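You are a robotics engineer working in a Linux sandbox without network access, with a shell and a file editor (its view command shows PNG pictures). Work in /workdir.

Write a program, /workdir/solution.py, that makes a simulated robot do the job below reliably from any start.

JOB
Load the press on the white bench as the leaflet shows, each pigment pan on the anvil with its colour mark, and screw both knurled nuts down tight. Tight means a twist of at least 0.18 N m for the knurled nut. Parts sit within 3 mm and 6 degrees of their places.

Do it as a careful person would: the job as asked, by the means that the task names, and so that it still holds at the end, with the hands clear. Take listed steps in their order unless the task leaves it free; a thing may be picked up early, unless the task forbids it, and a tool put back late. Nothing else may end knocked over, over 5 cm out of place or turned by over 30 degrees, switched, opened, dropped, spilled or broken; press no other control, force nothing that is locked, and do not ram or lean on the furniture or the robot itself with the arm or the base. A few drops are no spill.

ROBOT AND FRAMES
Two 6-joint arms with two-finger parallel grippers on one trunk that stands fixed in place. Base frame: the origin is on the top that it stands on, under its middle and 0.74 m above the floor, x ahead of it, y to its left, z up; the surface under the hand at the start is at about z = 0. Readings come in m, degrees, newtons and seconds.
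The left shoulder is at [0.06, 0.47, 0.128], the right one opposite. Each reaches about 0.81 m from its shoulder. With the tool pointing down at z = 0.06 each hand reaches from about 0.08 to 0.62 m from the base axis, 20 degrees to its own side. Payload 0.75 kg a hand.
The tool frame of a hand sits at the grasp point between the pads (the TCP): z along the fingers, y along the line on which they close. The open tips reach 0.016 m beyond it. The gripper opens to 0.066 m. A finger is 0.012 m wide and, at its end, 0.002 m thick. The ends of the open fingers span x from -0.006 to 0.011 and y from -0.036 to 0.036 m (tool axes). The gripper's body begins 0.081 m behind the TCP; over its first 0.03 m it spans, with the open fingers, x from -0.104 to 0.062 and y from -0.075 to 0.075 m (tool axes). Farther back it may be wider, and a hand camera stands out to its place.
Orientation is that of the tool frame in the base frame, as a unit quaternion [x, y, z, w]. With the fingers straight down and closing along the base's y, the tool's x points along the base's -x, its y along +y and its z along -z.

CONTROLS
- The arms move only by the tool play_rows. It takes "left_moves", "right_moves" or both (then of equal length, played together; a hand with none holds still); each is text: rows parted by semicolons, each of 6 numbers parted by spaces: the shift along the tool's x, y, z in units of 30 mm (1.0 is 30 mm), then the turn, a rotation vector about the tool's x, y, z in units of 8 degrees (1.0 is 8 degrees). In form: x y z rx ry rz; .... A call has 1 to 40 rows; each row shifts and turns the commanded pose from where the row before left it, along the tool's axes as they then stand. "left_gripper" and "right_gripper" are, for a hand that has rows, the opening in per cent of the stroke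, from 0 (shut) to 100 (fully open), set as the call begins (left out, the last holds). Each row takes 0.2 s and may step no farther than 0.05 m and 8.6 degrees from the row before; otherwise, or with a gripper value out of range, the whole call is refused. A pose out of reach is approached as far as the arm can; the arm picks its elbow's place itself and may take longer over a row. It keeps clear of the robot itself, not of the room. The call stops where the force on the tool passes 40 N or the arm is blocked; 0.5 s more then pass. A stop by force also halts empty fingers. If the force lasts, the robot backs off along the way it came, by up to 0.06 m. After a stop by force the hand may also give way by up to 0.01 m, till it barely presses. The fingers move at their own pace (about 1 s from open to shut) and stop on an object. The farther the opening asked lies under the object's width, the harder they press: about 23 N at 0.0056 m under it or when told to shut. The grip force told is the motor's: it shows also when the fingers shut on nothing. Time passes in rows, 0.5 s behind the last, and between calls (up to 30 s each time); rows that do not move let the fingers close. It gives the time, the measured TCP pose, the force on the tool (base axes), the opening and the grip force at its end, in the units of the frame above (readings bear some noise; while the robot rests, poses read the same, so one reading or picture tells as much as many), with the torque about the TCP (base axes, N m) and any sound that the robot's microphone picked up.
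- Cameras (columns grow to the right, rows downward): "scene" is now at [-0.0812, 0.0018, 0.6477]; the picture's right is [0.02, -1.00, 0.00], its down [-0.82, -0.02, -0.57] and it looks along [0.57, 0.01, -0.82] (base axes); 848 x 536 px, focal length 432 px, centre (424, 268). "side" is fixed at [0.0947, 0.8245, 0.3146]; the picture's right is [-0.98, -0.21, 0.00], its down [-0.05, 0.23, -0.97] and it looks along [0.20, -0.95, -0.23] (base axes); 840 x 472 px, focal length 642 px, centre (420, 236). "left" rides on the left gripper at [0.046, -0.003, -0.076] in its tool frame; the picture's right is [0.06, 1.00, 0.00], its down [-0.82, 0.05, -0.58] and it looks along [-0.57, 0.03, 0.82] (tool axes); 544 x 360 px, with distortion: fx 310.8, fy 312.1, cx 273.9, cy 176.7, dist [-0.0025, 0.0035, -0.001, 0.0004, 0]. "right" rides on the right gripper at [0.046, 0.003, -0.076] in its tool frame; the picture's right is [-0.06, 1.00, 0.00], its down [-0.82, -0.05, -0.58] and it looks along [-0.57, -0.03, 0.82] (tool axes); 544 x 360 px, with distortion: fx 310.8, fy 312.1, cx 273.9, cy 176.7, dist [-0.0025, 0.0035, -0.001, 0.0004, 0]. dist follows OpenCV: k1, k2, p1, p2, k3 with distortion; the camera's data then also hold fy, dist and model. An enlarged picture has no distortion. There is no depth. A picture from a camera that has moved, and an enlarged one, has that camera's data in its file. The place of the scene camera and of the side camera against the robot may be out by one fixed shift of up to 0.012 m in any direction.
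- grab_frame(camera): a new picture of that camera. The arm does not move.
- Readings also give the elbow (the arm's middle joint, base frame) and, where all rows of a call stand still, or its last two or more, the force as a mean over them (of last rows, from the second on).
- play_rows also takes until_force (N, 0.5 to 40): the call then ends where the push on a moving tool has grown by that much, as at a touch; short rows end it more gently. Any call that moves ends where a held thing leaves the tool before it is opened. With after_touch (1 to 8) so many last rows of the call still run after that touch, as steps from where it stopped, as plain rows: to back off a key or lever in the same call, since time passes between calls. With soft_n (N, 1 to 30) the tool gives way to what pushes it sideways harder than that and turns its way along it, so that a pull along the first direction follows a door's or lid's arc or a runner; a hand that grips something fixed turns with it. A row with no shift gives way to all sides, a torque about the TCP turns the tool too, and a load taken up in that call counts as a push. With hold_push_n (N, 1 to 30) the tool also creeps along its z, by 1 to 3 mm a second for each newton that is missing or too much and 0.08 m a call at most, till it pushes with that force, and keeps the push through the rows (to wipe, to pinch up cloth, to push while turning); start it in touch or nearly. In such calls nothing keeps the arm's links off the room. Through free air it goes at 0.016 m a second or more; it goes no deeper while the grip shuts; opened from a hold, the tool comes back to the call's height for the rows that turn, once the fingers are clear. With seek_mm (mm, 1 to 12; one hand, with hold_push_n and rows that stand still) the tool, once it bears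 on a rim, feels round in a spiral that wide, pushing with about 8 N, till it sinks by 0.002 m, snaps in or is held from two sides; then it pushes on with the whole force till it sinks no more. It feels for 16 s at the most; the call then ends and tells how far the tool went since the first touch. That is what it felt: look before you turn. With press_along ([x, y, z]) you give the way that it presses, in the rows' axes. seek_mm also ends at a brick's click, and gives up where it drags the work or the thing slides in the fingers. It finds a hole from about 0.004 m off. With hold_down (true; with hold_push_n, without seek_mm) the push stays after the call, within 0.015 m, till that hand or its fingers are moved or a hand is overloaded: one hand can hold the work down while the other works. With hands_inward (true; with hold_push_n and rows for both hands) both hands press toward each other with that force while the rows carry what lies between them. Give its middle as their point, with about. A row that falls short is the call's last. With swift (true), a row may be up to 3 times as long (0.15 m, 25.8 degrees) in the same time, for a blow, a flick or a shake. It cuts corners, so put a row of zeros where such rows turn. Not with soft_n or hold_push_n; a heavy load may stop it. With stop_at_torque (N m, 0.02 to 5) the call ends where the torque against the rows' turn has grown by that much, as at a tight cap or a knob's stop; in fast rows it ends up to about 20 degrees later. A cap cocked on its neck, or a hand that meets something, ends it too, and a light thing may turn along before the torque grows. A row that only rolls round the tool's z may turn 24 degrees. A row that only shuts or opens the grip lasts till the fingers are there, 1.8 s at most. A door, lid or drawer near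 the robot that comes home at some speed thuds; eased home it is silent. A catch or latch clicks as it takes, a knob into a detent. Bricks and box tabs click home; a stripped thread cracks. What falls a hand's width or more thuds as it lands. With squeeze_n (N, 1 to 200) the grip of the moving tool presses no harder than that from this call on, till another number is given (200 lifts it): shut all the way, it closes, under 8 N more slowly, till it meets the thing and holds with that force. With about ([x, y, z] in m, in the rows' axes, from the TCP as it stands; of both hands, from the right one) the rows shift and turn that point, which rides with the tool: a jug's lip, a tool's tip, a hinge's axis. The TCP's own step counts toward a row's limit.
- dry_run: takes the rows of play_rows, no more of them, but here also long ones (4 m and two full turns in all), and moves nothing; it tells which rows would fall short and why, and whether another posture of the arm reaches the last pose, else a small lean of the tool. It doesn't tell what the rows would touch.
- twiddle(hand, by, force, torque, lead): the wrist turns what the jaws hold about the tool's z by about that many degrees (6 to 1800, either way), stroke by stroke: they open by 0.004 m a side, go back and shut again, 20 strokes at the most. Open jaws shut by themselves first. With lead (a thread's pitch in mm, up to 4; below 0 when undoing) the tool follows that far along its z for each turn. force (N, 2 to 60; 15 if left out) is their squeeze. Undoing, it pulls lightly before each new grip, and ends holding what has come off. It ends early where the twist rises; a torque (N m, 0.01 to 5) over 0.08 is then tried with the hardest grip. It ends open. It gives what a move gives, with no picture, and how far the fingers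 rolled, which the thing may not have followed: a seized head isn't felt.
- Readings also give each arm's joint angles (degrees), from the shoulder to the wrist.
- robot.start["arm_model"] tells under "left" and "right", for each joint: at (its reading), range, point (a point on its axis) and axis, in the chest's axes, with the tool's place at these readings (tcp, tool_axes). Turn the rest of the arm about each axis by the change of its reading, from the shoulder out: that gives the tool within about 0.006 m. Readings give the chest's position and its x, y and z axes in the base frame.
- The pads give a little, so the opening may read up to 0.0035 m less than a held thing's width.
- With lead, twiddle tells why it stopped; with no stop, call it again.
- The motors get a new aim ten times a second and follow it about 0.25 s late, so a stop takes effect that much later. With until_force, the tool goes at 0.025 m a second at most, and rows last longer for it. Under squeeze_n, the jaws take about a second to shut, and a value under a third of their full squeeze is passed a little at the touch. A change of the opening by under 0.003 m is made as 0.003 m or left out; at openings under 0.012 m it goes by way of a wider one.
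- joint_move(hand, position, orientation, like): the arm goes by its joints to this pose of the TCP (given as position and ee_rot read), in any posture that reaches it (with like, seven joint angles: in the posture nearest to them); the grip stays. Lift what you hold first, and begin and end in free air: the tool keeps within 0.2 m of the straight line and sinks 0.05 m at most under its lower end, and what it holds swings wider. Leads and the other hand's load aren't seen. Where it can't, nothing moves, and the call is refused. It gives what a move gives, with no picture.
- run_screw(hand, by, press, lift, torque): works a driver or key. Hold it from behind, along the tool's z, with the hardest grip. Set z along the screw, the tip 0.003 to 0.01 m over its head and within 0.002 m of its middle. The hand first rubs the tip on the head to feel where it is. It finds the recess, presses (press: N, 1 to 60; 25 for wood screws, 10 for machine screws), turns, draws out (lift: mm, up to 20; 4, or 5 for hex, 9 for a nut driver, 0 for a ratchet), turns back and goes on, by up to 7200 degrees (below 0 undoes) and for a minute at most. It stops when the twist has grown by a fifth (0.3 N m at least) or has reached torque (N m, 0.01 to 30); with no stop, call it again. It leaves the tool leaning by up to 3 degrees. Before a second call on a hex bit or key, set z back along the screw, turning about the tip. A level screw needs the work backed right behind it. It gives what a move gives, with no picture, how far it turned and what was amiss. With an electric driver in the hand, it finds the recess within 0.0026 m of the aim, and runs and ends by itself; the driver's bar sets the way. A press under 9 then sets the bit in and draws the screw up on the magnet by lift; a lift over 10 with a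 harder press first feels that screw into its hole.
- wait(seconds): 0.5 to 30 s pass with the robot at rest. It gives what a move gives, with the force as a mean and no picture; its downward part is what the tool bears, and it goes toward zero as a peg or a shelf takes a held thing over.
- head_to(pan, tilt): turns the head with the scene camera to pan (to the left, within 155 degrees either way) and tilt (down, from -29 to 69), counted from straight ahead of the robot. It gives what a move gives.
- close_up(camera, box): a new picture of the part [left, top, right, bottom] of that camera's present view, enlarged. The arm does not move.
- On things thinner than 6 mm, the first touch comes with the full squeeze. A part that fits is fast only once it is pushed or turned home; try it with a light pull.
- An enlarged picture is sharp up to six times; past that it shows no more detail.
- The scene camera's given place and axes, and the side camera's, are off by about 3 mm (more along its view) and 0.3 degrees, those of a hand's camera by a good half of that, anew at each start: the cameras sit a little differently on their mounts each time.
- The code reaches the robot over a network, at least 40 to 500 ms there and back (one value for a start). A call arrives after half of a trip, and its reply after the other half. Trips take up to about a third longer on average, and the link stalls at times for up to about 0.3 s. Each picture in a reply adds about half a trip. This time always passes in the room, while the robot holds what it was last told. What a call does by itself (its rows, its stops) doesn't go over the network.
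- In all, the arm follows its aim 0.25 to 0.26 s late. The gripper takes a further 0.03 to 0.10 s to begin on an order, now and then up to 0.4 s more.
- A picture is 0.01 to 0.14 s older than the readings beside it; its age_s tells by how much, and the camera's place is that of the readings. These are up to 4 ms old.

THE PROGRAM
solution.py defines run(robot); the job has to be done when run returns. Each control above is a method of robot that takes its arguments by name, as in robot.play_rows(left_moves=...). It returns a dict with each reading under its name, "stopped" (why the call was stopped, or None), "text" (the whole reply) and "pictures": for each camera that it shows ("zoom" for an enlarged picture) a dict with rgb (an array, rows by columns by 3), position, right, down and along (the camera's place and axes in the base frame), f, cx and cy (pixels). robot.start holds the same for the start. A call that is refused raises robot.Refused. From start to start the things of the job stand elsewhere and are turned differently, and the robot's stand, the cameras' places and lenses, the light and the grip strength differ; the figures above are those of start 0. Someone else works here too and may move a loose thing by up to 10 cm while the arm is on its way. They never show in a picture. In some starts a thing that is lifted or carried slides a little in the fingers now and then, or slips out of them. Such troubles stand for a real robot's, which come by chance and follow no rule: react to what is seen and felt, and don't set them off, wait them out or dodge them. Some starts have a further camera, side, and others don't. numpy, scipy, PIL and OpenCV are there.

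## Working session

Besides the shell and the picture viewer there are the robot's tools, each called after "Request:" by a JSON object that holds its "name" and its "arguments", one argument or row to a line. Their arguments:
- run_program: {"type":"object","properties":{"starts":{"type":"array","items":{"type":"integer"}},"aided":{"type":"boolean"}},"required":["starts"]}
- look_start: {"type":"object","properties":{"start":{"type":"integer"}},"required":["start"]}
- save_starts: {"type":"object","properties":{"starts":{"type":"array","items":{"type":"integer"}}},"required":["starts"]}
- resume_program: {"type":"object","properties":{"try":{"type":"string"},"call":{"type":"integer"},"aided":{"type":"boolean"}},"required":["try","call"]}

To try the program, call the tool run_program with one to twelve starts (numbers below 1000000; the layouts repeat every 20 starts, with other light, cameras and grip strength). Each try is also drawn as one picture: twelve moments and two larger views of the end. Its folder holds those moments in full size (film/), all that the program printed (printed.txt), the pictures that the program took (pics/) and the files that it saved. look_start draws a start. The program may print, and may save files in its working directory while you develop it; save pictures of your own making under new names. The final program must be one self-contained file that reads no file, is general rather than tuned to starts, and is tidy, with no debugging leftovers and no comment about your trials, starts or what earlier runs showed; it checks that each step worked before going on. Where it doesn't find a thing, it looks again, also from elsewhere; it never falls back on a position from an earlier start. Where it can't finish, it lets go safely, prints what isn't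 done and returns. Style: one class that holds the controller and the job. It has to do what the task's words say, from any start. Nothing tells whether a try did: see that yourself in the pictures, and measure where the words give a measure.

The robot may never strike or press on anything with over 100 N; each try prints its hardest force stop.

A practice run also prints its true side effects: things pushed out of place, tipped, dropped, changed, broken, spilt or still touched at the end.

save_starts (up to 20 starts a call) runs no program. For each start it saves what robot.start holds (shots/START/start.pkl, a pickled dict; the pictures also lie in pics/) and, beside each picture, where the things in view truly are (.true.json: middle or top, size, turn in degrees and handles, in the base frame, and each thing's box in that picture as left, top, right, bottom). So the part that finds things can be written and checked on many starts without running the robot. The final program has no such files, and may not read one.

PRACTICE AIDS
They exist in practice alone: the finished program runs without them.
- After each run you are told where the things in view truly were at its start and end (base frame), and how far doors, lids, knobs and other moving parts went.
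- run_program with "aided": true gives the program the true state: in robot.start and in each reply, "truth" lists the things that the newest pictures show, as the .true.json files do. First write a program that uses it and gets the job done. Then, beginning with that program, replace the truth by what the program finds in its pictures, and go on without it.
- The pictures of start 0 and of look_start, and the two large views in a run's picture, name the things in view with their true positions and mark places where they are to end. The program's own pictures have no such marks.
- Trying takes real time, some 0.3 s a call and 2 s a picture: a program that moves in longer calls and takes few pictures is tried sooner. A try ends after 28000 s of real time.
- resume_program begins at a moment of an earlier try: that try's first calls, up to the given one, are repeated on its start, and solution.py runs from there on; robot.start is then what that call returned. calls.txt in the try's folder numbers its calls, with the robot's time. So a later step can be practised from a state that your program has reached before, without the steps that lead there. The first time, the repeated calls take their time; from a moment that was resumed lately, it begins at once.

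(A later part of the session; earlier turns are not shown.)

```bash
cd /workdir/dev; cat p1_geom.py p2_shapes.py p3_vision.py
```

```text
"""Loads the three-pan press. Lengths are in millimetres and poses are 4x4 matrices."""
from functools import cache
from itertools import permutations
from math import cos, sin
from types import SimpleNamespace as Record

import cv2
import numpy as np
from scipy.spatial.transform import Rotation

inv = np.linalg.inv
norm = np.linalg.norm


# ---------------------------------------------------------------- poses

def rigid(rotation=None, position=(0, 0, 0)):
    pose = np.eye(4)
    if rotation is not None:
        pose[:3, :3] = rotation
    pose[:3, 3] = position
    return pose


def turned(rotvec):
    return cv2.Rodrigues(np.array(rotvec, float))[0]


def rotvec_of(matrix):
    return Rotation.from_matrix(matrix[:3, :3]).as_rotvec()


def standing(x=0.0, y=0.0, z=0.0, yaw=0.0):
    """Pose of something upright; yaw in radians."""
    return rigid(turned([0, 0, yaw]), (x, y, z))


def nudge(step):
    """Pose of a shift and a rotation vector."""
    return rigid(turned(step[3:]), step[:3])


def step_of(pose):
    return np.r_[pose[:3, 3], rotvec_of(pose)]


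def moved(pose, twist):
    """The pose shifted and turned about its own origin, both in the axes in which it is given."""
    return rigid(turned(twist[3:]) @ pose[:3, :3], pose[:3, 3] + twist[:3])


def twist_between(start, end):
    return np.r_[end[:3, 3] - start[:3, 3], rotvec_of(end[:3, :3] @ start[:3, :3].T)]


def shifted(pose, shift):
    return rigid(pose[:3, :3], pose[:3, 3] + shift)


def raised(pose, height):
    return shifted(pose, (0, 0, height))


def apply(pose, points):
    return np.asarray(points, float) @ pose[:3, :3].T + pose[:3, 3]


def yaw_of(pose):
    return np.arctan2(pose[1, 0], pose[0, 0])


def tilt_of(pose):
    return np.degrees(np.arccos(np.clip(pose[2, 2], -1, 1)))


def wrapped(angle, period=2 * np.pi):
    return (angle + period / 2) % period - period / 2


def spread(shift, depth, tilt, yaw):
    """Covariance of a pose from its standard deviations; the angles are given in degrees."""
    return np.diag(np.r_[shift, shift, depth, np.radians([tilt, tilt, yaw])] ** 2)


# ---------------------------------------------------------------- shapes
# A shape has edges to be matched in pictures and solids that hide things or can be hit.
# An edge sample is a row: point, tangent, outward direction, kind of contrast, weight.

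ANY, BRIGHT, DARK, TINT = range(4)
COLOURS = ("orange", "purple", "green")
ANVILS, POSTS = (-48.0, 0.0, 48.0), (-86.0, 86.0)
BASE_TOP, ANVIL_TOP, SHOULDER_TOP, POST_TOP, MARK_Y = 14.0, 22.0, 48.0, 92.0, -28.0


def samples(points, tangents, outward, kind, weight):
    count = len(points)
    parts = [np.broadcast_to(np.array(a, float), (count, 3)) for a in (points, tangents, outward)]
    return np.hstack(parts + [np.tile([kind, weight], (count, 1))])


def ring(x, z, radius, count, kind=ANY, weight=1.0):
    angle = (np.arange(count) + 0.5) * 2 * np.pi / count
    out = np.c_[np.cos(angle), np.sin(angle), 0 * angle]
    return samples([x, 0, z] + radius * out, np.cross([0, 0, 1], out), out, kind, weight)


def line(start, end, count, outward, kind=ANY, weight=1.0):
    start, end = np.array(start, float), np.array(end, float)
    along = (np.arange(count)[:, None] + 1) / (count + 1)
    return samples(start + along * (end - start), (end - start) / norm(end - start), outward, kind, weight)


def outline(x, y, z, half, counts, kind=ANY, weight=1.0):
    a, b = half
    return np.vstack([line((x - a, y + s * b, z), (x + a, y + s * b, z), counts[0], (0, s, 0), kind, weight)
                      for s in (-1, 1)]
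                     + [line((x + s * a, y - b, z), (x + s * a, y + b, z), counts[1], (s, 0, 0), kind, weight)
                        for s in (-1, 1)])


def solid(x, low, high, size, holes=()):
    """An upright cylinder (size is a radius) or a box (size is two half widths), with bores."""
    return Record(x=x, low=low, high=high, size=size, holes=holes)


def shape(edges, walls, solids, height, radius, round_=True):
    return Record(edges=np.vstack(edges), walls=walls, solids=solids, height=height, radius=radius, round=round_)


def press_shape():
    edges = [outline(0, 0, BASE_TOP - 0.3, (104.8, 35.8), (36, 12), DARK),
             outline(0, 0, 2.3, (104.8, 35.8), (18, 6), DARK, 0.3)]
    walls, solids = [], [solid(0, 2.3, BASE_TOP - 0.3, (104.8, 35.8))]
    for x in ANVILS:
        edges += [ring(x, ANVIL_TOP - 0.3, 12.9, 32, BRIGHT),
                  outline(x, MARK_Y, BASE_TOP, (14.05, 5.1), (8, 4), TINT)]
        solids.append(solid(x, BASE_TOP, ANVIL_TOP - 0.3, 12.9))
    for x in POSTS:
        edges += [ring(x, SHOULDER_TOP - 0.1, 7.95, 16, ANY, 0.6), ring(x, POST_TOP, 2.9, 10, ANY, 0.6)]
        walls += [(x, BASE_TOP + 4, SHOULDER_TOP, 8.0, 7, ANY), (x, SHOULDER_TOP, POST_TOP - 1.5, 3.93, 16, ANY)]
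        solids += [solid(x, BASE_TOP, SHOULDER_TOP - 0.1, 8.0), solid(x, SHOULDER_TOP, POST_TOP - 0.8, 3.93)]
    return shape(edges, walls, solids, POST_TOP, 111.0, False)


def plate_shape():
    edges = [outline(0, 0, 6, (100, 18), (50, 8)), outline(0, 0, 0, (100, 18), (24, 4), ANY, 0.5)]
    edges += [ring(x, 6, 6.8, 24) for x in ANVILS]
    edges += [ring(x, 18, r, 16) for x in POSTS for r in (9.5, 4.6)]
    solids = [solid(0, 0, 6, (100, 18), [(x, 6.8) for x in ANVILS] + [(x, 4.6) for x in POSTS])]
    solids += [solid(x, 6, 18, 9.5, [(x, 4.6)]) for x in POSTS]
    return shape(edges, [(x, 6, 18, 9.5, 2, ANY) for x in POSTS], solids, 18.0, 102.0, False)


def bar_shape():
    edges = [outline(0, 0, 9.9, (99.9, 11.9), (50, 10)), outline(0, 0, 0.2, (100, 12), (24, 4), ANY, 0.5)]
    edges += [ring(x, 9.9, 4.75, 24) for x in POSTS]
    return shape(edges, [], [solid(0, 0.2, 9.9, (100, 12), [(x, 4.75) for x in POSTS])], 10.0, 101.0, False)


SHAPES = {
    "press": press_shape(),
    "pan": shape([ring(0, 4, 12.4, 64, TINT), ring(0, 4, 13.0, 40, ANY, 0.3)], [],
                 [solid(0, 0.5, 4, 13.0)], 4.0, 13.0),
    "collar": shape([ring(0, 21.4, 19, 48, ANY, 0.7), ring(0, 22, 15.45, 36, ANY, 0.7), ring(0, 20.2, 13.6, 48),
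                     ring(0, 0.5, 19, 32, ANY, 0.5), ring(0, 1.8, 13.6, 24, ANY, 0.5)],
                    [(0, 1, 21, 19, 6, ANY)], [solid(0, 1.8, 20.2, 19, [(0, 13.6)])], 22.0, 19.0),
    "tile": shape([ring(0, 6.1, 12.5, 64, BRIGHT), ring(0, 0.9, 12.5, 64, BRIGHT)], [],
                  [solid(0, 0.9, 6.1, 12.5)], 7.0, 12.5),
    "plunger": shape([ring(0, 7.7, 12.5, 48), ring(0, 0.5, 12.5, 36, ANY, 0.7), ring(0, 33, 4.0, 20),
                      ring(0, 30.4, 6.0, 20, ANY, 0.5)], [(0, 10, 30, 6.0, 10, ANY)],
                     [solid(0, 0.5, 7.7, 12.5), solid(0, 7.7, 30.4, 6.0)], 33.0, 12.5),
    "plate": plate_shape(),
    "bar": bar_shape(),
    "nut": shape([ring(0, 15, 13.5, 56), ring(0, 15, 4.3, 32, DARK), ring(0, 5.5, 14.1, 48, ANY, 0.5)],
                 [(0, 6, 14, 14.1, 2, ANY)], [solid(0, 5.5, 14.2, 14.1, [(0, 4.3)]), solid(0, 0, 5.5, 7.6, [(0, 4.3)])],
                 15.0, 14.4),
}


def edges_seen_from(body, eye):
    """The fixed edges of a shape and the outlines of its round walls."""
    edges = [body.edges]
    for x, low, high, radius, count, kind in body.walls:
        towards = np.arctan2(eye[1], eye[0] - x)
        opening = np.arccos(min(1.0, radius / np.hypot(eye[0] - x, eye[1])))
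        for angle in (towards - opening, towards + opening):
            out = np.array([np.cos(angle), np.sin(angle), 0])
            edges.append(line([x, 0, low] + radius * out, [x, 0, high] + radius * out, count, out, kind))
    return np.vstack(edges)


def hidden(points, eye, solids, slack):
    """Which points lie behind the solids, these being grown by slack."""
    ray = eye - points
    ray[np.abs(ray) < 1e-9] = 1e-9

    def slab(axis, low, high):
        a, b = (low - points[:, axis]) / ray[:, axis], (high - points[:, axis]) / ray[:, axis]
        return np.minimum(a, b), np.maximum(a, b)

    def tube(x, radius):
        start = points[:, :2] - (x, 0)
        a, b = (ray[:, :2] ** 2).sum(1), (start * ray[:, :2]).sum(1)
        square = b * b - a * ((start ** 2).sum(1) - radius ** 2)
        root = np.sqrt(np.maximum(square, 0))
        return np.where(square > 0, (-b - root) / a, 9), np.where(square > 0, (root - b) / a, -9)

    result = np.zeros(len(points), bool)
    for part in solids:
        spans = [slab(2, part.low - slack, part.high + slack)]
        if np.isscalar(part.size):
            spans.append(tube(part.x, part.size + slack))
        else:
            a, b = np.add(part.size, slack)
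            spans += [slab(0, part.x - a, part.x + a), slab(1, -b, b)]
        enter = np.maximum(np.max([s[0] for s in spans], 0), 0)
        leave = np.minimum(np.min([s[1] for s in spans], 0), 1)
        behind = leave > enter
        for x, radius in part.holes:
            a, b = tube(x, radius - slack)
            behind &= (a > enter) | (b < leave)
        result |= behind
    return result


def distance_to(points, solids):
    """Distance from points to the nearest of the solids; bores count as filled."""
    best = np.full(points.shape[:-1], np.inf)
    for part in solids:
        x, y = points[..., 0] - part.x, points[..., 1]
        gaps = [np.maximum(part.low - points[..., 2], points[..., 2] - part.high)]
        if np.isscalar(part.size):
            gaps.append(np.hypot(x, y) - part.size)
        else:
            gaps += [np.abs(x) - part.size[0], np.abs(y) - part.size[1]]
        gaps = np.array(gaps)
        best = np.minimum(best, norm(np.maximum(gaps, 0), axis=0) + np.minimum(gaps.max(0), 0))
    return best


# The finger on the side of +y in the tool frame, y counted from its pad.
TIP_NEAR, TIP_FAR, TIP_Z = 8.4, -1.6, 16.3
TIP_MIDDLE = (TIP_NEAR + TIP_FAR) / 2
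FINGER_EDGES = (((TIP_NEAR, 0.1, TIP_Z - 0.1), (TIP_FAR, 0.1, TIP_Z + 0.1), 10, (0, -1, 0)),
                ((TIP_FAR, 0.1, TIP_Z + 0.1), (-9.1, 0.1, -30.1), 24, (0, -1, 0)),
                ((TIP_NEAR, 1.5, TIP_Z - 0.1), (14.8, 15.2, -15.1), 24, (1, 1, 1)))
FINGER_HULLS = (((TIP_NEAR, 0, TIP_Z), (TIP_NEAR, 1.5, TIP_Z), (TIP_FAR, 0, TIP_Z), (19.5, 25, -38), (19.5, 0, -38),
                 (-13, 0, -55), (-13, 45, -55), (19.5, 45, -55)),
                ((20, 0, -36), (20, 30, -36), (28, 0, -47), (28, 34, -47), (28, 0, -58), (28, 34, -58),
                 (0, 0, -58), (0, 34, -58)))


def on_finger(points, side, opening):
    return (np.array(points, float) + (0, opening / 2, 0)) * (1, side, 1)


def fingers_shape(opening):
    edges = [line(on_finger(a, side, opening), on_finger(b, side, opening), count, np.multiply(out, (1, side, 1)), DARK)
             for side in (-1, 1) for a, b, count, out in FINGER_EDGES]
    return shape(edges, [], [], TIP_Z, opening / 2, False)


# ---------------------------------------------------------------- pictures

def make_view(picture):
    """A picture with its lens, its stated pose and the channels in which edges are sought."""
    rgb = np.asarray(picture["rgb"], np.float32)
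    r, g, b = cv2.split(rgb)
    tint = norm(rgb - rgb.mean(2, keepdims=True), axis=2) * 1.5
    channels = cv2.merge([(r + g + b) / 3, (r - b) / 2, (2 * g - r - b) / 3.5, tint])
    gain = 8 / np.sqrt(cv2.GaussianBlur(channels[..., 0], (0, 0), 1.5) + 2)
    axes = np.array([picture["right"], picture["down"], picture["along"]], float).T
    return Record(rgb=rgb, channels=cv2.GaussianBlur(channels, (0, 0), 0.7), gain=gain, size=np.array(rgb.shape[1::-1]),
                  pose=rigid(Rotation.from_matrix(axes).as_matrix(), np.array(picture["position"]) * 1000),
                  focal=np.array([picture["f"], picture.get("fy", picture["f"])], float),
                  centre=np.array([picture["cx"], picture["cy"]]) - 0.5,
                  lens=np.array(picture.get("dist", np.zeros(5)), float), free=np.ones(rgb.shape[:2], np.uint8))


def project(view, points):
    """Pixels of points in the camera's frame."""
    flat = np.clip(points[..., :2] / np.maximum(points[..., 2:], 1.0), -4, 4)
    x, y = flat[..., :1], flat[..., 1:]
    k1, k2, p1, p2, k3 = view.lens
    r = np.minimum(x * x + y * y, 1.5)
    flat = flat * (1 + r * (k1 + r * (k2 + r * k3))) + np.concatenate(
        [2 * p1 * x * y + p2 * (r + 2 * x * x), p1 * (r + 2 * y * y) + 2 * p2 * x * y], -1)
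    return flat * view.focal + view.centre


def lookup(image, pixels):
    """Interpolated values of an image at a table of pixels."""
    pixels = np.asarray(pixels, np.float32)
    return cv2.remap(image, pixels[..., 0], pixels[..., 1], cv2.INTER_LINEAR, borderMode=cv2.BORDER_REPLICATE)


def in_sight(view, pixels):
    inside = (pixels > 2).all(-1) & (pixels < view.size - 3).all(-1)
    cells = np.clip(np.round(pixels), 0, view.size - 1).astype(int)
    return inside & (view.free[cells[..., 1], cells[..., 0]] > 0)


def mask_fingers(view, tool, opening):
    """Marks the pixels that the fingers cover; tool is their frame as the camera sees it."""
    for side in (-1, 1):
        for hull in FINGER_HULLS:
            pixels = project(view, apply(tool, on_finger(hull, side, opening)))
            cv2.fillConvexPoly(view.free, cv2.convexHull(np.round(pixels).astype(np.int32)), 0)
    rim = int(view.focal[0] * 0.006) + 2
    view.free = cv2.erode(view.free, cv2.getStructuringElement(cv2.MORPH_ELLIPSE, (2 * rim + 1, 2 * rim + 1)))


def shown(body, edges, pose, covers):
    """The edge samples that neither the shape itself nor its covers hide from the camera."""
    keep = ~hidden(edges[:, :3], inv(pose)[:3, 3], body.solids, -0.2)
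    for other, other_pose in covers:
        back = inv(other_pose)
        keep &= ~hidden(apply(back @ pose, edges[:, :3]), back[:3, 3], other.solids, 0.6)
    return edges[keep]


def traced(view, body, pose, covers=()):
    """The edge samples of a shape that should show, with their pixels and outward normals."""
    edges = shown(body, edges_seen_from(body, inv(pose)[:3, 3]), pose, covers)
    points = apply(pose, edges[:, :3])
    pixels = project(view, points)
    keep = (points[:, 2] > 15) & in_sight(view, pixels)
    edges, points, pixels = edges[keep], points[keep], pixels[keep]
    tangent = project(view, points + 0.05 * edges[:, 3:6] @ pose[:3, :3].T) - pixels
    outward = project(view, points + 0.05 * edges[:, 6:9] @ pose[:3, :3].T) - pixels
    normals = np.c_[-tangent[:, 1], tangent[:, 0]] / (norm(tangent, axis=1, keepdims=True) + 1e-9)
    normals *= np.where((normals * outward).sum(1, keepdims=True) < 0, -1, 1)
    return Record(points=edges[:, :3], pixels=pixels, normals=normals, kinds=edges[:, 9].astype(int),
                  weights=edges[:, 10], depth=float(np.median(points[:, 2])) if len(points) else 1.0)


def contrast(change, kind):
    """Strength of an edge of the given kind from the channels' change in the outward direction."""
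    if kind == ANY:
        return norm(change[..., :3], axis=-1)
    return np.maximum({BRIGHT: -change[..., 0], DARK: change[..., 0], TINT: -change[..., 3]}[kind], 0)


def edge_candidates(view, trace, reach):
    """Offsets and strengths of the four best edges along each sample's normal."""
    offsets = np.arange(-reach - 1, reach + 1.01, 0.5)
    across = trace.normals[:, ::-1] * (-1, 1)
    ray = trace.pixels[:, None] + offsets[:, None] * trace.normals[:, None]
    profile = sum(lookup(view.channels, ray + k * across[:, None]) for k in (-1.5, 0, 1.5)) / 3
    change, offsets = profile[:, 2:] - profile[:, :-2], offsets[1:-1]
    strength = np.zeros(change.shape[:2])
    for kind in set(trace.kinds):
        strength[trace.kinds == kind] = contrast(change[trace.kinds == kind], kind)
    before, middle, after = strength[:, :-2], strength[:, 1:-1], strength[:, 2:]
    peak = (middle >= before) & (middle > after) & in_sight(view, ray[:, 2:-2])
    place = offsets[1:-1] + 0.25 * (before - after) / np.minimum(before - 2 * middle + after, -1e-6)
    middle = np.where(peak, middle, 0) * lookup(view.gain, ray[:, 2:-2])
    best = np.argsort(-middle, axis=1)[:, :4]
    middle = np.take_along_axis(middle, best, 1)
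    return np.take_along_axis(place, best, 1), middle ** 2 / (middle ** 2 + 3.0 ** 2) * (middle / (middle + 12)) ** 0.5


def refine(view, body, start, prior, covariance, covers=(), blur=1.5):
    """Fits a shape to the edges from a starting pose, held loosely to the prior pose."""
    pose, information, score, seen = start, np.zeros((6, 6)), 0.0, 0
    stiffness = inv(covariance)
    width = None
    for _ in range(12):
        trace = traced(view, body, pose, covers)
        seen = trace.weights.sum()
        if seen < 10:
            return Record(pose=pose, information=np.zeros((6, 6)), score=0.0, seen=seen)
        scale = view.focal[0] / trace.depth
        last = width is not None and width <= 0.81
        width = max(0.8, blur * scale if width is None else width * 0.62)
        offsets, strengths = edge_candidates(view, trace, np.ceil(2.5 * width + 1))
        points = apply(pose, trace.points)
        pull = trace.normals * view.focal / points[:, 2:]
        pull = np.c_[pull, -(pull * points[:, :2]).sum(1) / points[:, 2]] @ pose[:3, :3]
        jacobian = np.c_[pull, np.cross(trace.points, pull)]
        noise = np.hypot(0.12, 0.035 * scale) * np.sqrt(max(1.0, seen / 25)) * max(1.0, width / 1.5)
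        step, away = np.zeros(6), step_of(inv(prior) @ pose)
        for _ in range(4):
            misses = offsets - (jacobian @ step)[:, None]
            votes = strengths * np.exp(-0.5 * (misses / width) ** 2)
            votes *= (trace.weights * np.sqrt(votes.max(1)) / (votes.sum(1) + 0.03))[:, None]
            information = jacobian.T @ (jacobian * votes.sum(1)[:, None]) / noise ** 2
            step += np.linalg.solve(information + stiffness,
                                    jacobian.T @ (votes * misses).sum(1) / noise ** 2 - stiffness @ (away + step))
        pose = pose @ nudge(step)
        score = trace.weights @ (strengths * np.exp(-0.5 * (misses / width) ** 2)).max(1) / seen
        if last:
            break
    return Record(pose=pose, information=information, score=score, seen=seen)


def search(view, body, pose, radius, turns, count, covers=()):
    """The best supported poses of a shape that is slid and turned in its own plane, with their support."""
    cell = (1.0 if body.round else 1.6) * (1.0 if radius < 60 else 1.4)
    half, rim = int(radius / cell) + 1, int(body.radius / cell) + 2
    steps = np.arange(-half - rim, half + rim + 1) * cell
    grid = np.stack(np.meshgrid(steps, steps, [0.0]), -1)[:, :, 0]
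    smooth = cv2.GaussianBlur(view.channels, (0, 0), 0.5 * cell * view.focal[0] / max(norm(pose[:3, 3]), 60))

    @cache
    def slopes(level):
        points = apply(pose, grid + (0, 0, level))
        pixels = project(view, points)
        flat, gain = lookup(smooth, pixels), lookup(view.gain, pixels) * (in_sight(view, pixels) & (points[..., 2] > 15))
        return [cv2.Sobel(flat, -1, *axis, scale=0.125) * gain[..., None] for axis in ((1, 0), (0, 1))]

    @cache
    def support(level, kind, sector):
        (gx, gy), a, b = slopes(level), cos(sector * np.pi / 12), sin(sector * np.pi / 12)
        strength = np.maximum(contrast(a * gx + b * gy, kind) - 0.7 * contrast(a * gy - b * gx, ANY), 0)
        return strength / (strength + 6)

    edges = shown(body, body.edges, pose, covers)
    edges = edges[::max(1, len(edges) // 110)]
    best, best_turn = np.zeros((2, 2 * half + 1, 2 * half + 1), np.float32)
    for turn in turns:
        cells = np.round(apply(standing(yaw=turn), edges[:, :3])[:, :2] / cell).astype(int) + rim
        sectors = np.round((np.arctan2(edges[:, 7], edges[:, 6]) + turn) * 12 / np.pi).astype(int)
        votes = np.zeros_like(best)
        for (x, y), sector, (level, kind, weight) in zip(cells, sectors, edges[:, (2, 9, 10)].tolist()):
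            layer = support(round(level), int(kind), sector % (12 if kind == ANY else 24))
            votes += weight * layer[y:y + len(votes), x:x + len(votes)]
        votes = cv2.GaussianBlur(votes, (0, 0), 0.7) - 0.6 * cv2.GaussianBlur(votes, (0, 0), 4)
        best_turn[votes > best] = turn
        best = np.maximum(best, votes)
    peaks = np.argwhere((best >= cv2.dilate(best, np.ones((7, 7)))) & (best > 0))
    peaks = sorted(peaks, key=lambda p: -best[p[0], p[1]])[:count]
    return [(best[y, x], pose @ standing((x - half) * cell, (y - half) * cell, 0, best_turn[y, x])) for y, x in peaks]


def fit(view, body, pose, covariance, covers=()):
    """Pose of a shape in the camera's frame, given a guess and its covariance."""
    sigma = np.sqrt(np.diag(covariance))
    starts = []
    if sigma[:2].max() > 0.8:
        turns = (0,) if body.round or sigma[5] < 0.01 else np.linspace(-2, 2, 7) * sigma[5]
        for rise in (0,) if sigma[2] < 2.0 else (-1.5, 0, 1.5):
            starts += search(view, body, pose @ standing(z=rise * sigma[2]), 3.5 * sigma[:2].max() + 2, turns, 2, covers)
    starts = [pose] + [start for _, start in sorted(starts, key=lambda item: -item[0])[:3]]
    fits = [refine(view, body, start, pose, covariance, covers, 1.0 if body.round else 1.5) for start in starts]
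    best = max(fits, key=lambda f: f.score * f.seen ** 0.5)
    again = refine(view, body, best.pose, pose, covariance, covers, 0.5)
    return again if again.score > 0.97 * best.score else best


def colour_at(view, pose, points):
    """Median colour of some points of a shape, and how much their brightness varies."""
    rgb = lookup(view.rgb, project(view, apply(pose, points))[None])[0]
    low, middle, high = np.percentile(rgb.sum(1), (10, 50, 90))
    return np.median(rgb, 0), (high - low) / (middle + 30)


def hue_of(colour):
    r, g, b = colour
    return np.arctan2(np.sqrt(3) * (g - b), 2 * r - g - b)


def shades(colour, mottle):
    """The descriptions that suit a colour, which is given as a share of the bench's white."""
    strong, plain = colour.max() > 1.45 * colour.min() + 0.04, mottle < 0.33
    suits = {"tinted": strong and plain, "brass": strong and not plain and colour[2] < 0.5 * colour[1],
             "light": not strong and plain and colour.mean() > 0.3, "dark": not strong and colour.mean() < 0.36}
    return [name for name in suits if suits[name]]
```

```bash
cd /workdir/dev; cat p4_hand.py; sed -n 1,330p p5_class.py
```

```text
# ---------------------------------------------------------------- the arm and the hand

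FULL_OPENING = 66.0
EASY_BEND, LEAST_BEND = 36.0, 25.0


def arm_links(model, chest):
    shoulder, elbow, wrist = np.array(model["point"])[[1, 3, 5]] * 1000
    return Record(shoulder=shoulder + chest, upper=norm(elbow - shoulder), fore=norm(wrist - elbow),
                  hand=norm(np.array(model["tcp"]) * 1000 - wrist))


def wrist_from_shoulder(links, tool):
    return tool[:3, 3] - links.hand * tool[:3, 2] - links.shoulder


def posture(links, tool):
    """Bend of the elbow, pitch and roll of the wrist in degrees; the bend is 0 beyond reach."""
    ray = wrist_from_shoulder(links, tool)
    bend = np.arccos(np.clip((ray @ ray - links.upper ** 2 - links.fore ** 2) / (2 * links.upper * links.fore), -1, 1))
    dip = np.arctan2(links.upper * sin(bend), links.fore + links.upper * cos(bend))
    forearm = turned(np.array([-ray[1], ray[0], 0]) / norm(ray[:2]) * dip) @ ray / norm(ray)
    x, y, z = forearm @ tool[:3, :3]
    return np.degrees([bend, np.arctan2(np.hypot(x, y), z), np.arctan2(-y, -x)])


def within_reach(links, tool, bend):
    """The pose, drawn towards the shoulder as far as is needed to keep the elbow bent."""
    ray = wrist_from_shoulder(links, tool)
    longest = links.upper ** 2 + links.fore ** 2 + 2 * links.upper * links.fore * cos(np.radians(bend))
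    excess = max(0.0, 1 - np.sqrt(max(longest - ray[2] ** 2, 1.0)) / norm(ray[:2]))
    return shifted(tool, -excess * ray * (1, 1, 0))


def bearing(links, position):
    return np.arctan2(position[1] - links.shoulder[1], position[0] - links.shoulder[0])


def swivel(links, tool):
    """How far the hand is turned about the vertical from the arm's own direction."""
    return wrapped(np.arctan2(-tool[0, 1], tool[1, 1]) - bearing(links, tool[:3, 3]))


def swung(links, start, end, stride):
    """Poses from start to end that keep a held thing upright and do not wind the wrist up."""
    swivels = np.array([swivel(links, start), swivel(links, end)])
    headings = swivels + [bearing(links, start[:3, 3]), bearing(links, end[:3, 3])]
    first, last = (standing(yaw=-yaw) @ rigid(pose[:3, :3]) for yaw, pose in zip(headings, (start, end)))
    lean = rotvec_of(inv(first) @ last)
    count = int(max(norm(end[:3, 3] - start[:3, 3]) / stride,
                    (abs(headings[1] - headings[0]) + norm(lean)) / np.radians(7))) + 1
    poses = []
    for share in np.arange(1, count + 1) / count:
        position = start[:3, 3] + share * (end[:3, 3] - start[:3, 3])
        yaw = bearing(links, position) + np.interp(share, (0, 1), swivels)
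        poses.append(standing(*position, yaw) @ first @ rigid(turned(share * lean)))
    return poses


def straight(start, end, stride):
    twist = twist_between(start, end)
    count = int(max(norm(twist[:3]) / stride, norm(twist[3:]) / np.radians(7.5))) + 1
    return [moved(start, twist * k / count) for k in range(1, count + 1)]


def holding(height, lean, middle=TIP_MIDDLE):
    """Pose of the tool in the frame of a part whose axis meets the finger ends at that height."""
    turn = turned([0, -np.radians(lean), 0]) @ np.diag([-1.0, 1, -1])
    return rigid(turn, (0, 0, height)) @ rigid(None, (-middle - np.clip(lean / 12, -2, 2), 0, -TIP_Z))


@cache
def hand_points(opening):
    """Points on those sides of the fingers, rail, camera and bracket that can meet something."""
    points = []
    for z in np.arange(TIP_Z, -66, -4.0):
        half, thick = (np.interp(-z, (-TIP_Z, 20, 36, 47, 66), sizes)
                       for sizes in ((5, 12.5, 17, 25, 26), (1.5, 17.5, 25, 34, 38)))
        xs, ys = np.linspace(-half, half, int(half / 3) + 2), np.linspace(0, thick, int(thick / 6) + 2)
        rim = [(x, y) for x in xs for y in ys if abs(x) == half or y in (0, thick)]
        points += [on_finger((TIP_MIDDLE + x, y, z), side, opening) for x, y in rim for side in (-1, 1)]
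    for low, high, half, z in ((-26, 30, 75, -68), (34, 62, 14, -64), (-108, -30, 24, -95)):
        points += [(x, y, z) for x in np.linspace(low, high, (high - low) // 7 + 1)
                   for y in np.linspace(-half, half, half // 4 + 1)]
    return np.array(points)


# ---------------------------------------------------------------- the job

def part(name, width, grip, foot, entry, release, seat, slack, shade, face):
    """Heights: of the finger ends on the part, then of its foot as supplied, on entering, when let go and seated."""
    return Record(name=name, width=width, grip=grip, foot=foot, entry=entry, release=release, seat=seat,
                  slack=slack, shade=shade, face=face)


def disc(z, radii):
    return np.vstack([ring(0, z, radius, 12)[:, :3] for radius in radii])


def strip(z):
    return np.array([(x, y, z) for x in (-66, -30, -20, 20, 30, 66) for y in (-7, 0, 7)])


PARTS = {
    "press": part("press", 72, 0, 0, 0, 0, 0, 0, "dark", strip(BASE_TOP) + (0, 25, 0)),
    "plate": part("guide plate", 36, 1.0, 13, 92, 48, 48, 0.5, "tinted", strip(6)),
    "bar": part("pressure bar", 24, 2.0, 13, 92, 66, 66, 0.5, "light", strip(10)),
    "collar": part("collar", 38, 13.0, 4, 26, 14, 14, 0.7, "light", disc(22, (17,))),
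    "pan": part("pan", 26, 1.4, 13, 22, 22, 22, 0.5, "tinted", disc(4, (3, 6, 9))),
    "plunger": part("plunger", 12, 13.0, 4, 36, 33, 33, 0.6, "brass", disc(8, (0, 5, 9))),
    "tile": part("tile", 25, 3.8, 10, 36, 33, 26, 0.7, "light", disc(7, (3, 6, 9))),
    "nut": part("knurled nut", 28.5, 5.0, 4, 92, 86, 76, 0.45, "dark", disc(15, (7, 9, 11))),
}
STEPS = ([(kind, x) for kind in ("pan", "collar", "tile", "plunger") for x in ANVILS]
         + [("plate", 0.0), ("bar", 0.0)] + [("nut", x) for x in POSTS])
SURVEY_STRIPS = ((60, 500), (-220, 240), (-520, -80))
TRUNK = shape([ring(0, 0, 1, 1)], [], [solid(0, 0, 60, 60), solid(0, 0, 700, 35)], 700, 60)
SPARE_OPENING = 11.0


class Setback(Exception):
    """A step did not work out."""


class Lost(Setback):
    """A thing is not where it was."""

    def __init__(self, thing):
        super().__init__(f"the {thing.part.name} is not in sight")
        self.thing = thing


class PressLoader:
    """Keeps one joint estimate of the hands, cameras and things, and works through the leaflet with it."""

    def __init__(self, robot):
        self.robot = robot
        self.frames, self.covariance = [], np.zeros((0, 0))
        self.things, self.press, self.marks, self.done = [], None, {}, []
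        self.arms = [self.new_arm(name) for name in ("left", "right")]
        picture = robot.start["pictures"]["scene"]
        stated = make_view(picture).pose
        self.head = self.new_frame(stated, None, spread(7, 7, 0.35, 0.35), reading=stated)
        self.bench = None

    def new_arm(self, name):
        start = self.robot.start
        reading = self.reading(start, name)
        arm = self.new_frame(reading, None, spread(5, 5, 2.5, 2.5), name=name, reading=reading, command=reading,
                             looked=reading, bias=np.zeros(6), opening=start[name + "_grip_width"] * 1000,
                             links=arm_links(start["arm_model"][name], np.array(start["chest position"]) * 1000),
                             held=None, parked=False)
        mount = inv(reading) @ make_view(start["pictures"][name]).pose
        arm.camera = self.new_frame(mount, arm, spread(2, 2, 0.3, 0.3))
        return arm

    # ------------------------------------------------------------ the estimate

    def new_frame(self, pose, parent, covariance, **more):
        frame = Record(pose=pose, parent=parent, cells=slice(len(self.covariance), len(self.covariance) + 6), **more)
        self.frames.append(frame)
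        self.covariance = np.pad(self.covariance, (0, 6))
        self.loosen(frame, covariance)
        return frame

    def loosen(self, frame, covariance):
        self.covariance[frame.cells, frame.cells] += covariance

    def attach(self, frame, parent, pose, covariance):
        """Makes a frame ride on a parent from now on; the covariance is given in the frame's own axes."""
        frame.parent, frame.pose = parent, pose
        self.covariance[frame.cells], self.covariance[:, frame.cells] = 0, 0
        axes = np.kron(np.eye(2), pose[:3, :3])
        self.loosen(frame, axes @ covariance @ axes.T)

    def where(self, frame):
        return np.eye(4) if frame is None else self.where(frame.parent) @ frame.pose

    def relation(self, camera, frame):
        """The frame as the camera should see it, with that pose's derivative and covariance."""
        pose = self.where(frame)
        slope = np.zeros((6, len(self.covariance)))
        for link, sign in ((frame, 1), (camera, -1)):
            while link is not None:
                axes = pose[:3, :3].T @ self.where(link.parent)[:3, :3]
                lever = (inv(pose) @ self.where(link))[:3, 3]
                slope[:, link.cells] += sign * np.block([[axes, np.cross(lever, axes.T).T], [0 * axes, axes]])
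                link = link.parent
        return inv(self.where(camera)) @ pose, slope, slope @ self.covariance @ slope.T + spread(0.03, 0.03, 0.02, 0.02)

    def covers(self, camera, thing):
        """The other things that may hide some of this one, as the camera sees them."""
        back = inv(self.where(camera))
        centre = (back @ self.where(thing))[:3, 3]
        found = []
        for other in self.things:
            pose = back @ self.where(other)
            apart = norm(np.cross(pose[:3, 3], centre)) / norm(centre)
            if other is not thing and apart < other.body.radius + other.body.height + thing.body.radius + 20:
                found.append((other.body, pose))
        return found

    def observe(self, camera, view, frame, body, covers=(), least=0.4):
        """Matches a shape in a picture; a good match corrects the whole estimate."""
        guess, slope, covariance = self.relation(camera, frame)
        found = fit(view, body, guess, covariance, covers)
        if found.score < least or found.seen < 20:
            return False
        gain = self.covariance @ slope.T @ inv(covariance)
        change = gain @ step_of(inv(guess) @ found.pose)
        self.covariance -= gain @ (covariance - inv(inv(covariance) + found.information)) @ gain.T
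        self.covariance = (self.covariance + self.covariance.T) / 2
        for each in self.frames:
            each.pose = moved(each.pose, change[each.cells])
        return True

    def sees(self, camera, view, thing):
        return self.observe(camera, view, thing, thing.body, self.covers(camera, thing))

    @staticmethod
    def follow(frame, reading):
        """Carries a frame along with its reading, whose error is taken to stay as it was."""
        frame.pose = rigid(frame.pose[:3, :3] @ frame.reading[:3, :3].T @ reading[:3, :3],
                           frame.pose[:3, 3] + reading[:3, 3] - frame.reading[:3, 3])
        frame.reading = reading

    # ------------------------------------------------------------ moving

    @staticmethod
    def reading(reply, name):
        return rigid(Rotation.from_quat(reply[name + "_ee_rot"]).as_matrix(), np.array(reply[name + "_position"]) * 1000)

    def note(self, reply):
        for arm in self.arms:
            self.follow(arm, self.reading(reply, arm.name))
            arm.opening = reply[arm.name + "_grip_width"] * 1000
        return reply

    @staticmethod
    def as_read(arm, pose):
        """What the arm would read with its hand truly at that pose."""
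        return rigid(arm.reading[:3, :3] @ arm.pose[:3, :3].T @ pose[:3, :3],
                     pose[:3, 3] + arm.reading[:3, 3] - arm.pose[:3, 3])

    def play(self, arm, commands, opening=None, **options):
        """Plays commanded poses as rows; tells whether all of them ran."""
        poses = [arm.command]
        for command in commands:
            poses += straight(poses[-1], command, 45)
        rows = [step_of(inv(a) @ b) / np.repeat([30, np.radians(8)], 3) for a, b in zip(poses, poses[1:])]
        if opening is not None:
            options[arm.name + "_gripper"] = float(np.clip(100 * opening / FULL_OPENING, 0, 100))
        arm.parked = False
        for first in range(0, len(rows), 40):
            options[arm.name + "_moves"] = ";".join(" ".join(f"{v:.5f}" for v in row) for row in rows[first:first + 40])
            reply = self.note(self.robot.play_rows(**options))
            if reply["stopped"] or any("out of reach" in key for key in reply):
                arm.command = arm.reading
                return False
        arm.command = poses[-1]
        return True

    def move(self, arm, poses, opening=None, **options):
        """Takes the hand through true poses."""
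        commands = [moved(within_reach(arm.links, self.as_read(arm, pose), LEAST_BEND), arm.bias) for pose in poses]
        return self.play(arm, commands + commands[-1:], opening, **options)

    def set_grip(self, arm, opening):
        self.play(arm, [arm.command] * 3, opening)

    def comfortable(self, arm, pose):
        read = self.as_read(arm, pose)
        return shifted(pose, (within_reach(arm.links, read, EASY_BEND - 3) - read)[:3, 3])

    def route(self, arm, goal):
        """Up, across and down, high enough to clear the press where it lies near the way."""
        start, floor = arm.pose, 70.0
        hang = TIP_Z + (arm.held.part.grip + 3 if arm.held else 0)
        if self.press is None:
            floor = 150.0
        else:
            way = np.linspace(start[:3, 3], goal[:3, 3], 30) * (1, 1, 0)
            nearest = distance_to(apply(inv(self.press.pose), way), self.press.body.solids).min()
            if nearest < (125 if arm.held and not arm.held.body.round else 90):
                floor = POST_TOP + (40 if ("bar", 0.0) in self.done else 28)
        level = max(start[2, 3], goal[2, 3], floor + hang)
        first, last = raised(start, level - start[2, 3]), raised(goal, level - goal[2, 3])
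        stride = 22 if arm.held else 35
        poses = (straight(start, first, 15) + [first] + swung(arm.links, first, last, stride) + [last]
                 + straight(last, goal, 15))
        return [self.comfortable(arm, pose) for pose in poses]

    def travel(self, arm, goal, opening=None):
        for _ in range(4):
            arm.bias[2] = max(arm.bias[2], 0)
            arrived = self.move(arm, self.route(arm, goal), opening)
            self.check_hold(arm)
            if arrived:
                return
        raise Setback(f"the {arm.name} arm is stopped on its way")

    def park(self, arm):
        if not arm.parked:
            side = np.sign(arm.links.shoulder[1])
            self.travel(arm, standing(260, 390 * side, 225, -0.38 * side) @ holding(0, 0))
            arm.parked = True

    @staticmethod
    def miss(arm, goal):
        """What the finger ends lack to their goal, as a twist."""
        tip = rigid(None, (TIP_MIDDLE, 0, TIP_Z))
        return twist_between(arm.pose @ tip, goal @ tip)

    def correct(self, arm, goal, gains):
        arm.bias += gains * twist_between(arm.pose, goal)
        arm.bias = np.clip(arm.bias, *np.outer((-1, 1), (15, 15, 15, 0.08, 0.08, 0.08)))

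    def settle(self, arm, goal, sideways, upward, yaw=2.0, tries=10):
        """Brings the hand to a pose, always from above, so that the joints' friction acts alike each time."""
        for attempt in range(tries):
            height = max(arm.pose[2, 3] - goal[2, 3], 12.0)
            heights = [height] * 2 + list(np.arange(12, height - 6, 12)[::-1]) + [8, 5, 2.5, 1, 0]
            self.move(arm, [raised(goal, h) for h in heights])
            self.check_hold(arm)
            miss = self.miss(arm, goal)
            worst = max(norm(miss[:2]) / sideways, abs(miss[2]) / upward,
                        np.degrees(norm(miss[3:5])) / 1.2, np.degrees(abs(miss[5])) / yaw)
            if worst < 1 + 0.15 * max(0, attempt - 4):
                return
            self.correct(arm, goal, 0.9 if attempt < 2 else 0.6)
        if worst > 2.5:
            raise Setback(f"the {arm.name} hand does not come to its place")

    def lower(self, arm, goal, stride=3.0):
        """Goes down to a pose in short steps until it is there or held up; gives the height that is left."""
        level = height = -self.miss(arm, goal)[2]
        while height > 0.4 and height - level < (2.5 if height < 1.5 else 6):
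            self.correct(arm, raised(goal, height), 0.4 * np.array([1, 1, 0, 1, 1, 1]))
            step = min(stride, max(height, 1.0))
            level -= step
            if not self.move(arm, [raised(goal, level + step / 2), raised(goal, level)]):
                return -self.miss(arm, goal)[2]
            height = -self.miss(arm, goal)[2]
        return height

    def rise(self, arm, height, opening=None):
        top = raised(arm.pose, height)
        self.move(arm, [self.comfortable(arm, pose) for pose in straight(arm.pose, top, 8)], opening)

    # ------------------------------------------------------------ looking

    def enlarged(self, name, wide, camera, points):
        """A close-up of the part of the present view that holds these points."""
        pixels = project(wide, apply(inv(self.where(camera)), points))
        low, high = np.clip(pixels.min(0), 0, wide.size - 40), np.clip(pixels.max(0), 40, wide.size)
        box = [int(v) for v in np.r_[low, np.maximum(high, low + 40)]]
        return make_view(self.robot.close_up(camera=name, box=box)["pictures"]["zoom"])

    def photograph(self, arm, points=None):
        """A picture from the hand; the arm's error may have changed since the last by how far it has gone."""
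        if points is None:
            view = arm.wide = make_view(self.robot.grab_frame(camera=arm.name)["pictures"][arm.name])
        else:
            view = self.enlarged(arm.name, arm.wide, arm.camera, points)
        gone = twist_between(arm.looked, arm.reading)
        way, turn = norm(gone[:3]), np.degrees(norm(gone[3:]))
        shift, tilt = min(0.12 + 0.015 * way + 0.03 * turn, 5), min(0.04 + 0.004 * way + 0.012 * turn, 1.5)
        self.loosen(arm, spread(shift, shift, tilt, tilt))
        arm.looked = arm.reading
        return view

    def hand_view(self, arm, points=None):
        view = self.photograph(arm, points)
        mask_fingers(view, inv(arm.camera.pose), arm.opening)
        return view

    def find_fingers(self, arm):
        """Finds how the camera sits on the hand."""
        for _ in range(3):
            if self.observe(arm.camera, self.photograph(arm), arm, fingers_shape(arm.opening)):
                return
            self.rise(arm, 25)
        raise Setback(f"the {arm.name} camera does not show its fingers")

    def look(self, arm, thing, close=False):
        """Measures a thing, what the hand holds and the things around from the hand's camera."""
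        points = None
        if close:
            reach = thing.body.radius + 7
            points = apply(self.where(thing), [(x, y, z) for x in (-reach, reach) for y in (-reach, reach)
                                               for z in (0, thing.body.height)])
        view = self.hand_view(arm, points)
        if arm.held:
            self.measure_held(arm, view)
        if not self.sees(arm.camera, view, thing):
            self.loosen(thing, spread(6, 2, 0, 3))
            if not self.sees(arm.camera, view, thing):
                raise Lost(thing)
        eye = self.where(arm.camera)[:3, 3]
        for other in sorted(self.things, key=lambda t: norm(self.where(t)[:3, 3] - eye))[:9]:
            if other is not thing and other is not arm.held and not close:
                self.sees(arm.camera, view, other)
        return view

    def measure_held(self, arm, view):
        for shift, turn in ((0.5, 1.0), (3, 8)):
            self.loosen(arm.held, np.diag(np.r_[shift, 0.05, shift, np.radians([0.2, turn, 0.1])] ** 2))
            if self.sees(arm.camera, view, arm.held):
                return
        raise Setback(f"the {arm.held.part.name} cannot be made out in the fingers")

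    def check_hold(self, arm):
        thing = arm.held
        if thing and not thing.part.width - 4.5 < arm.opening < thing.part.width + 2.5:
            self.let_go(arm)
```

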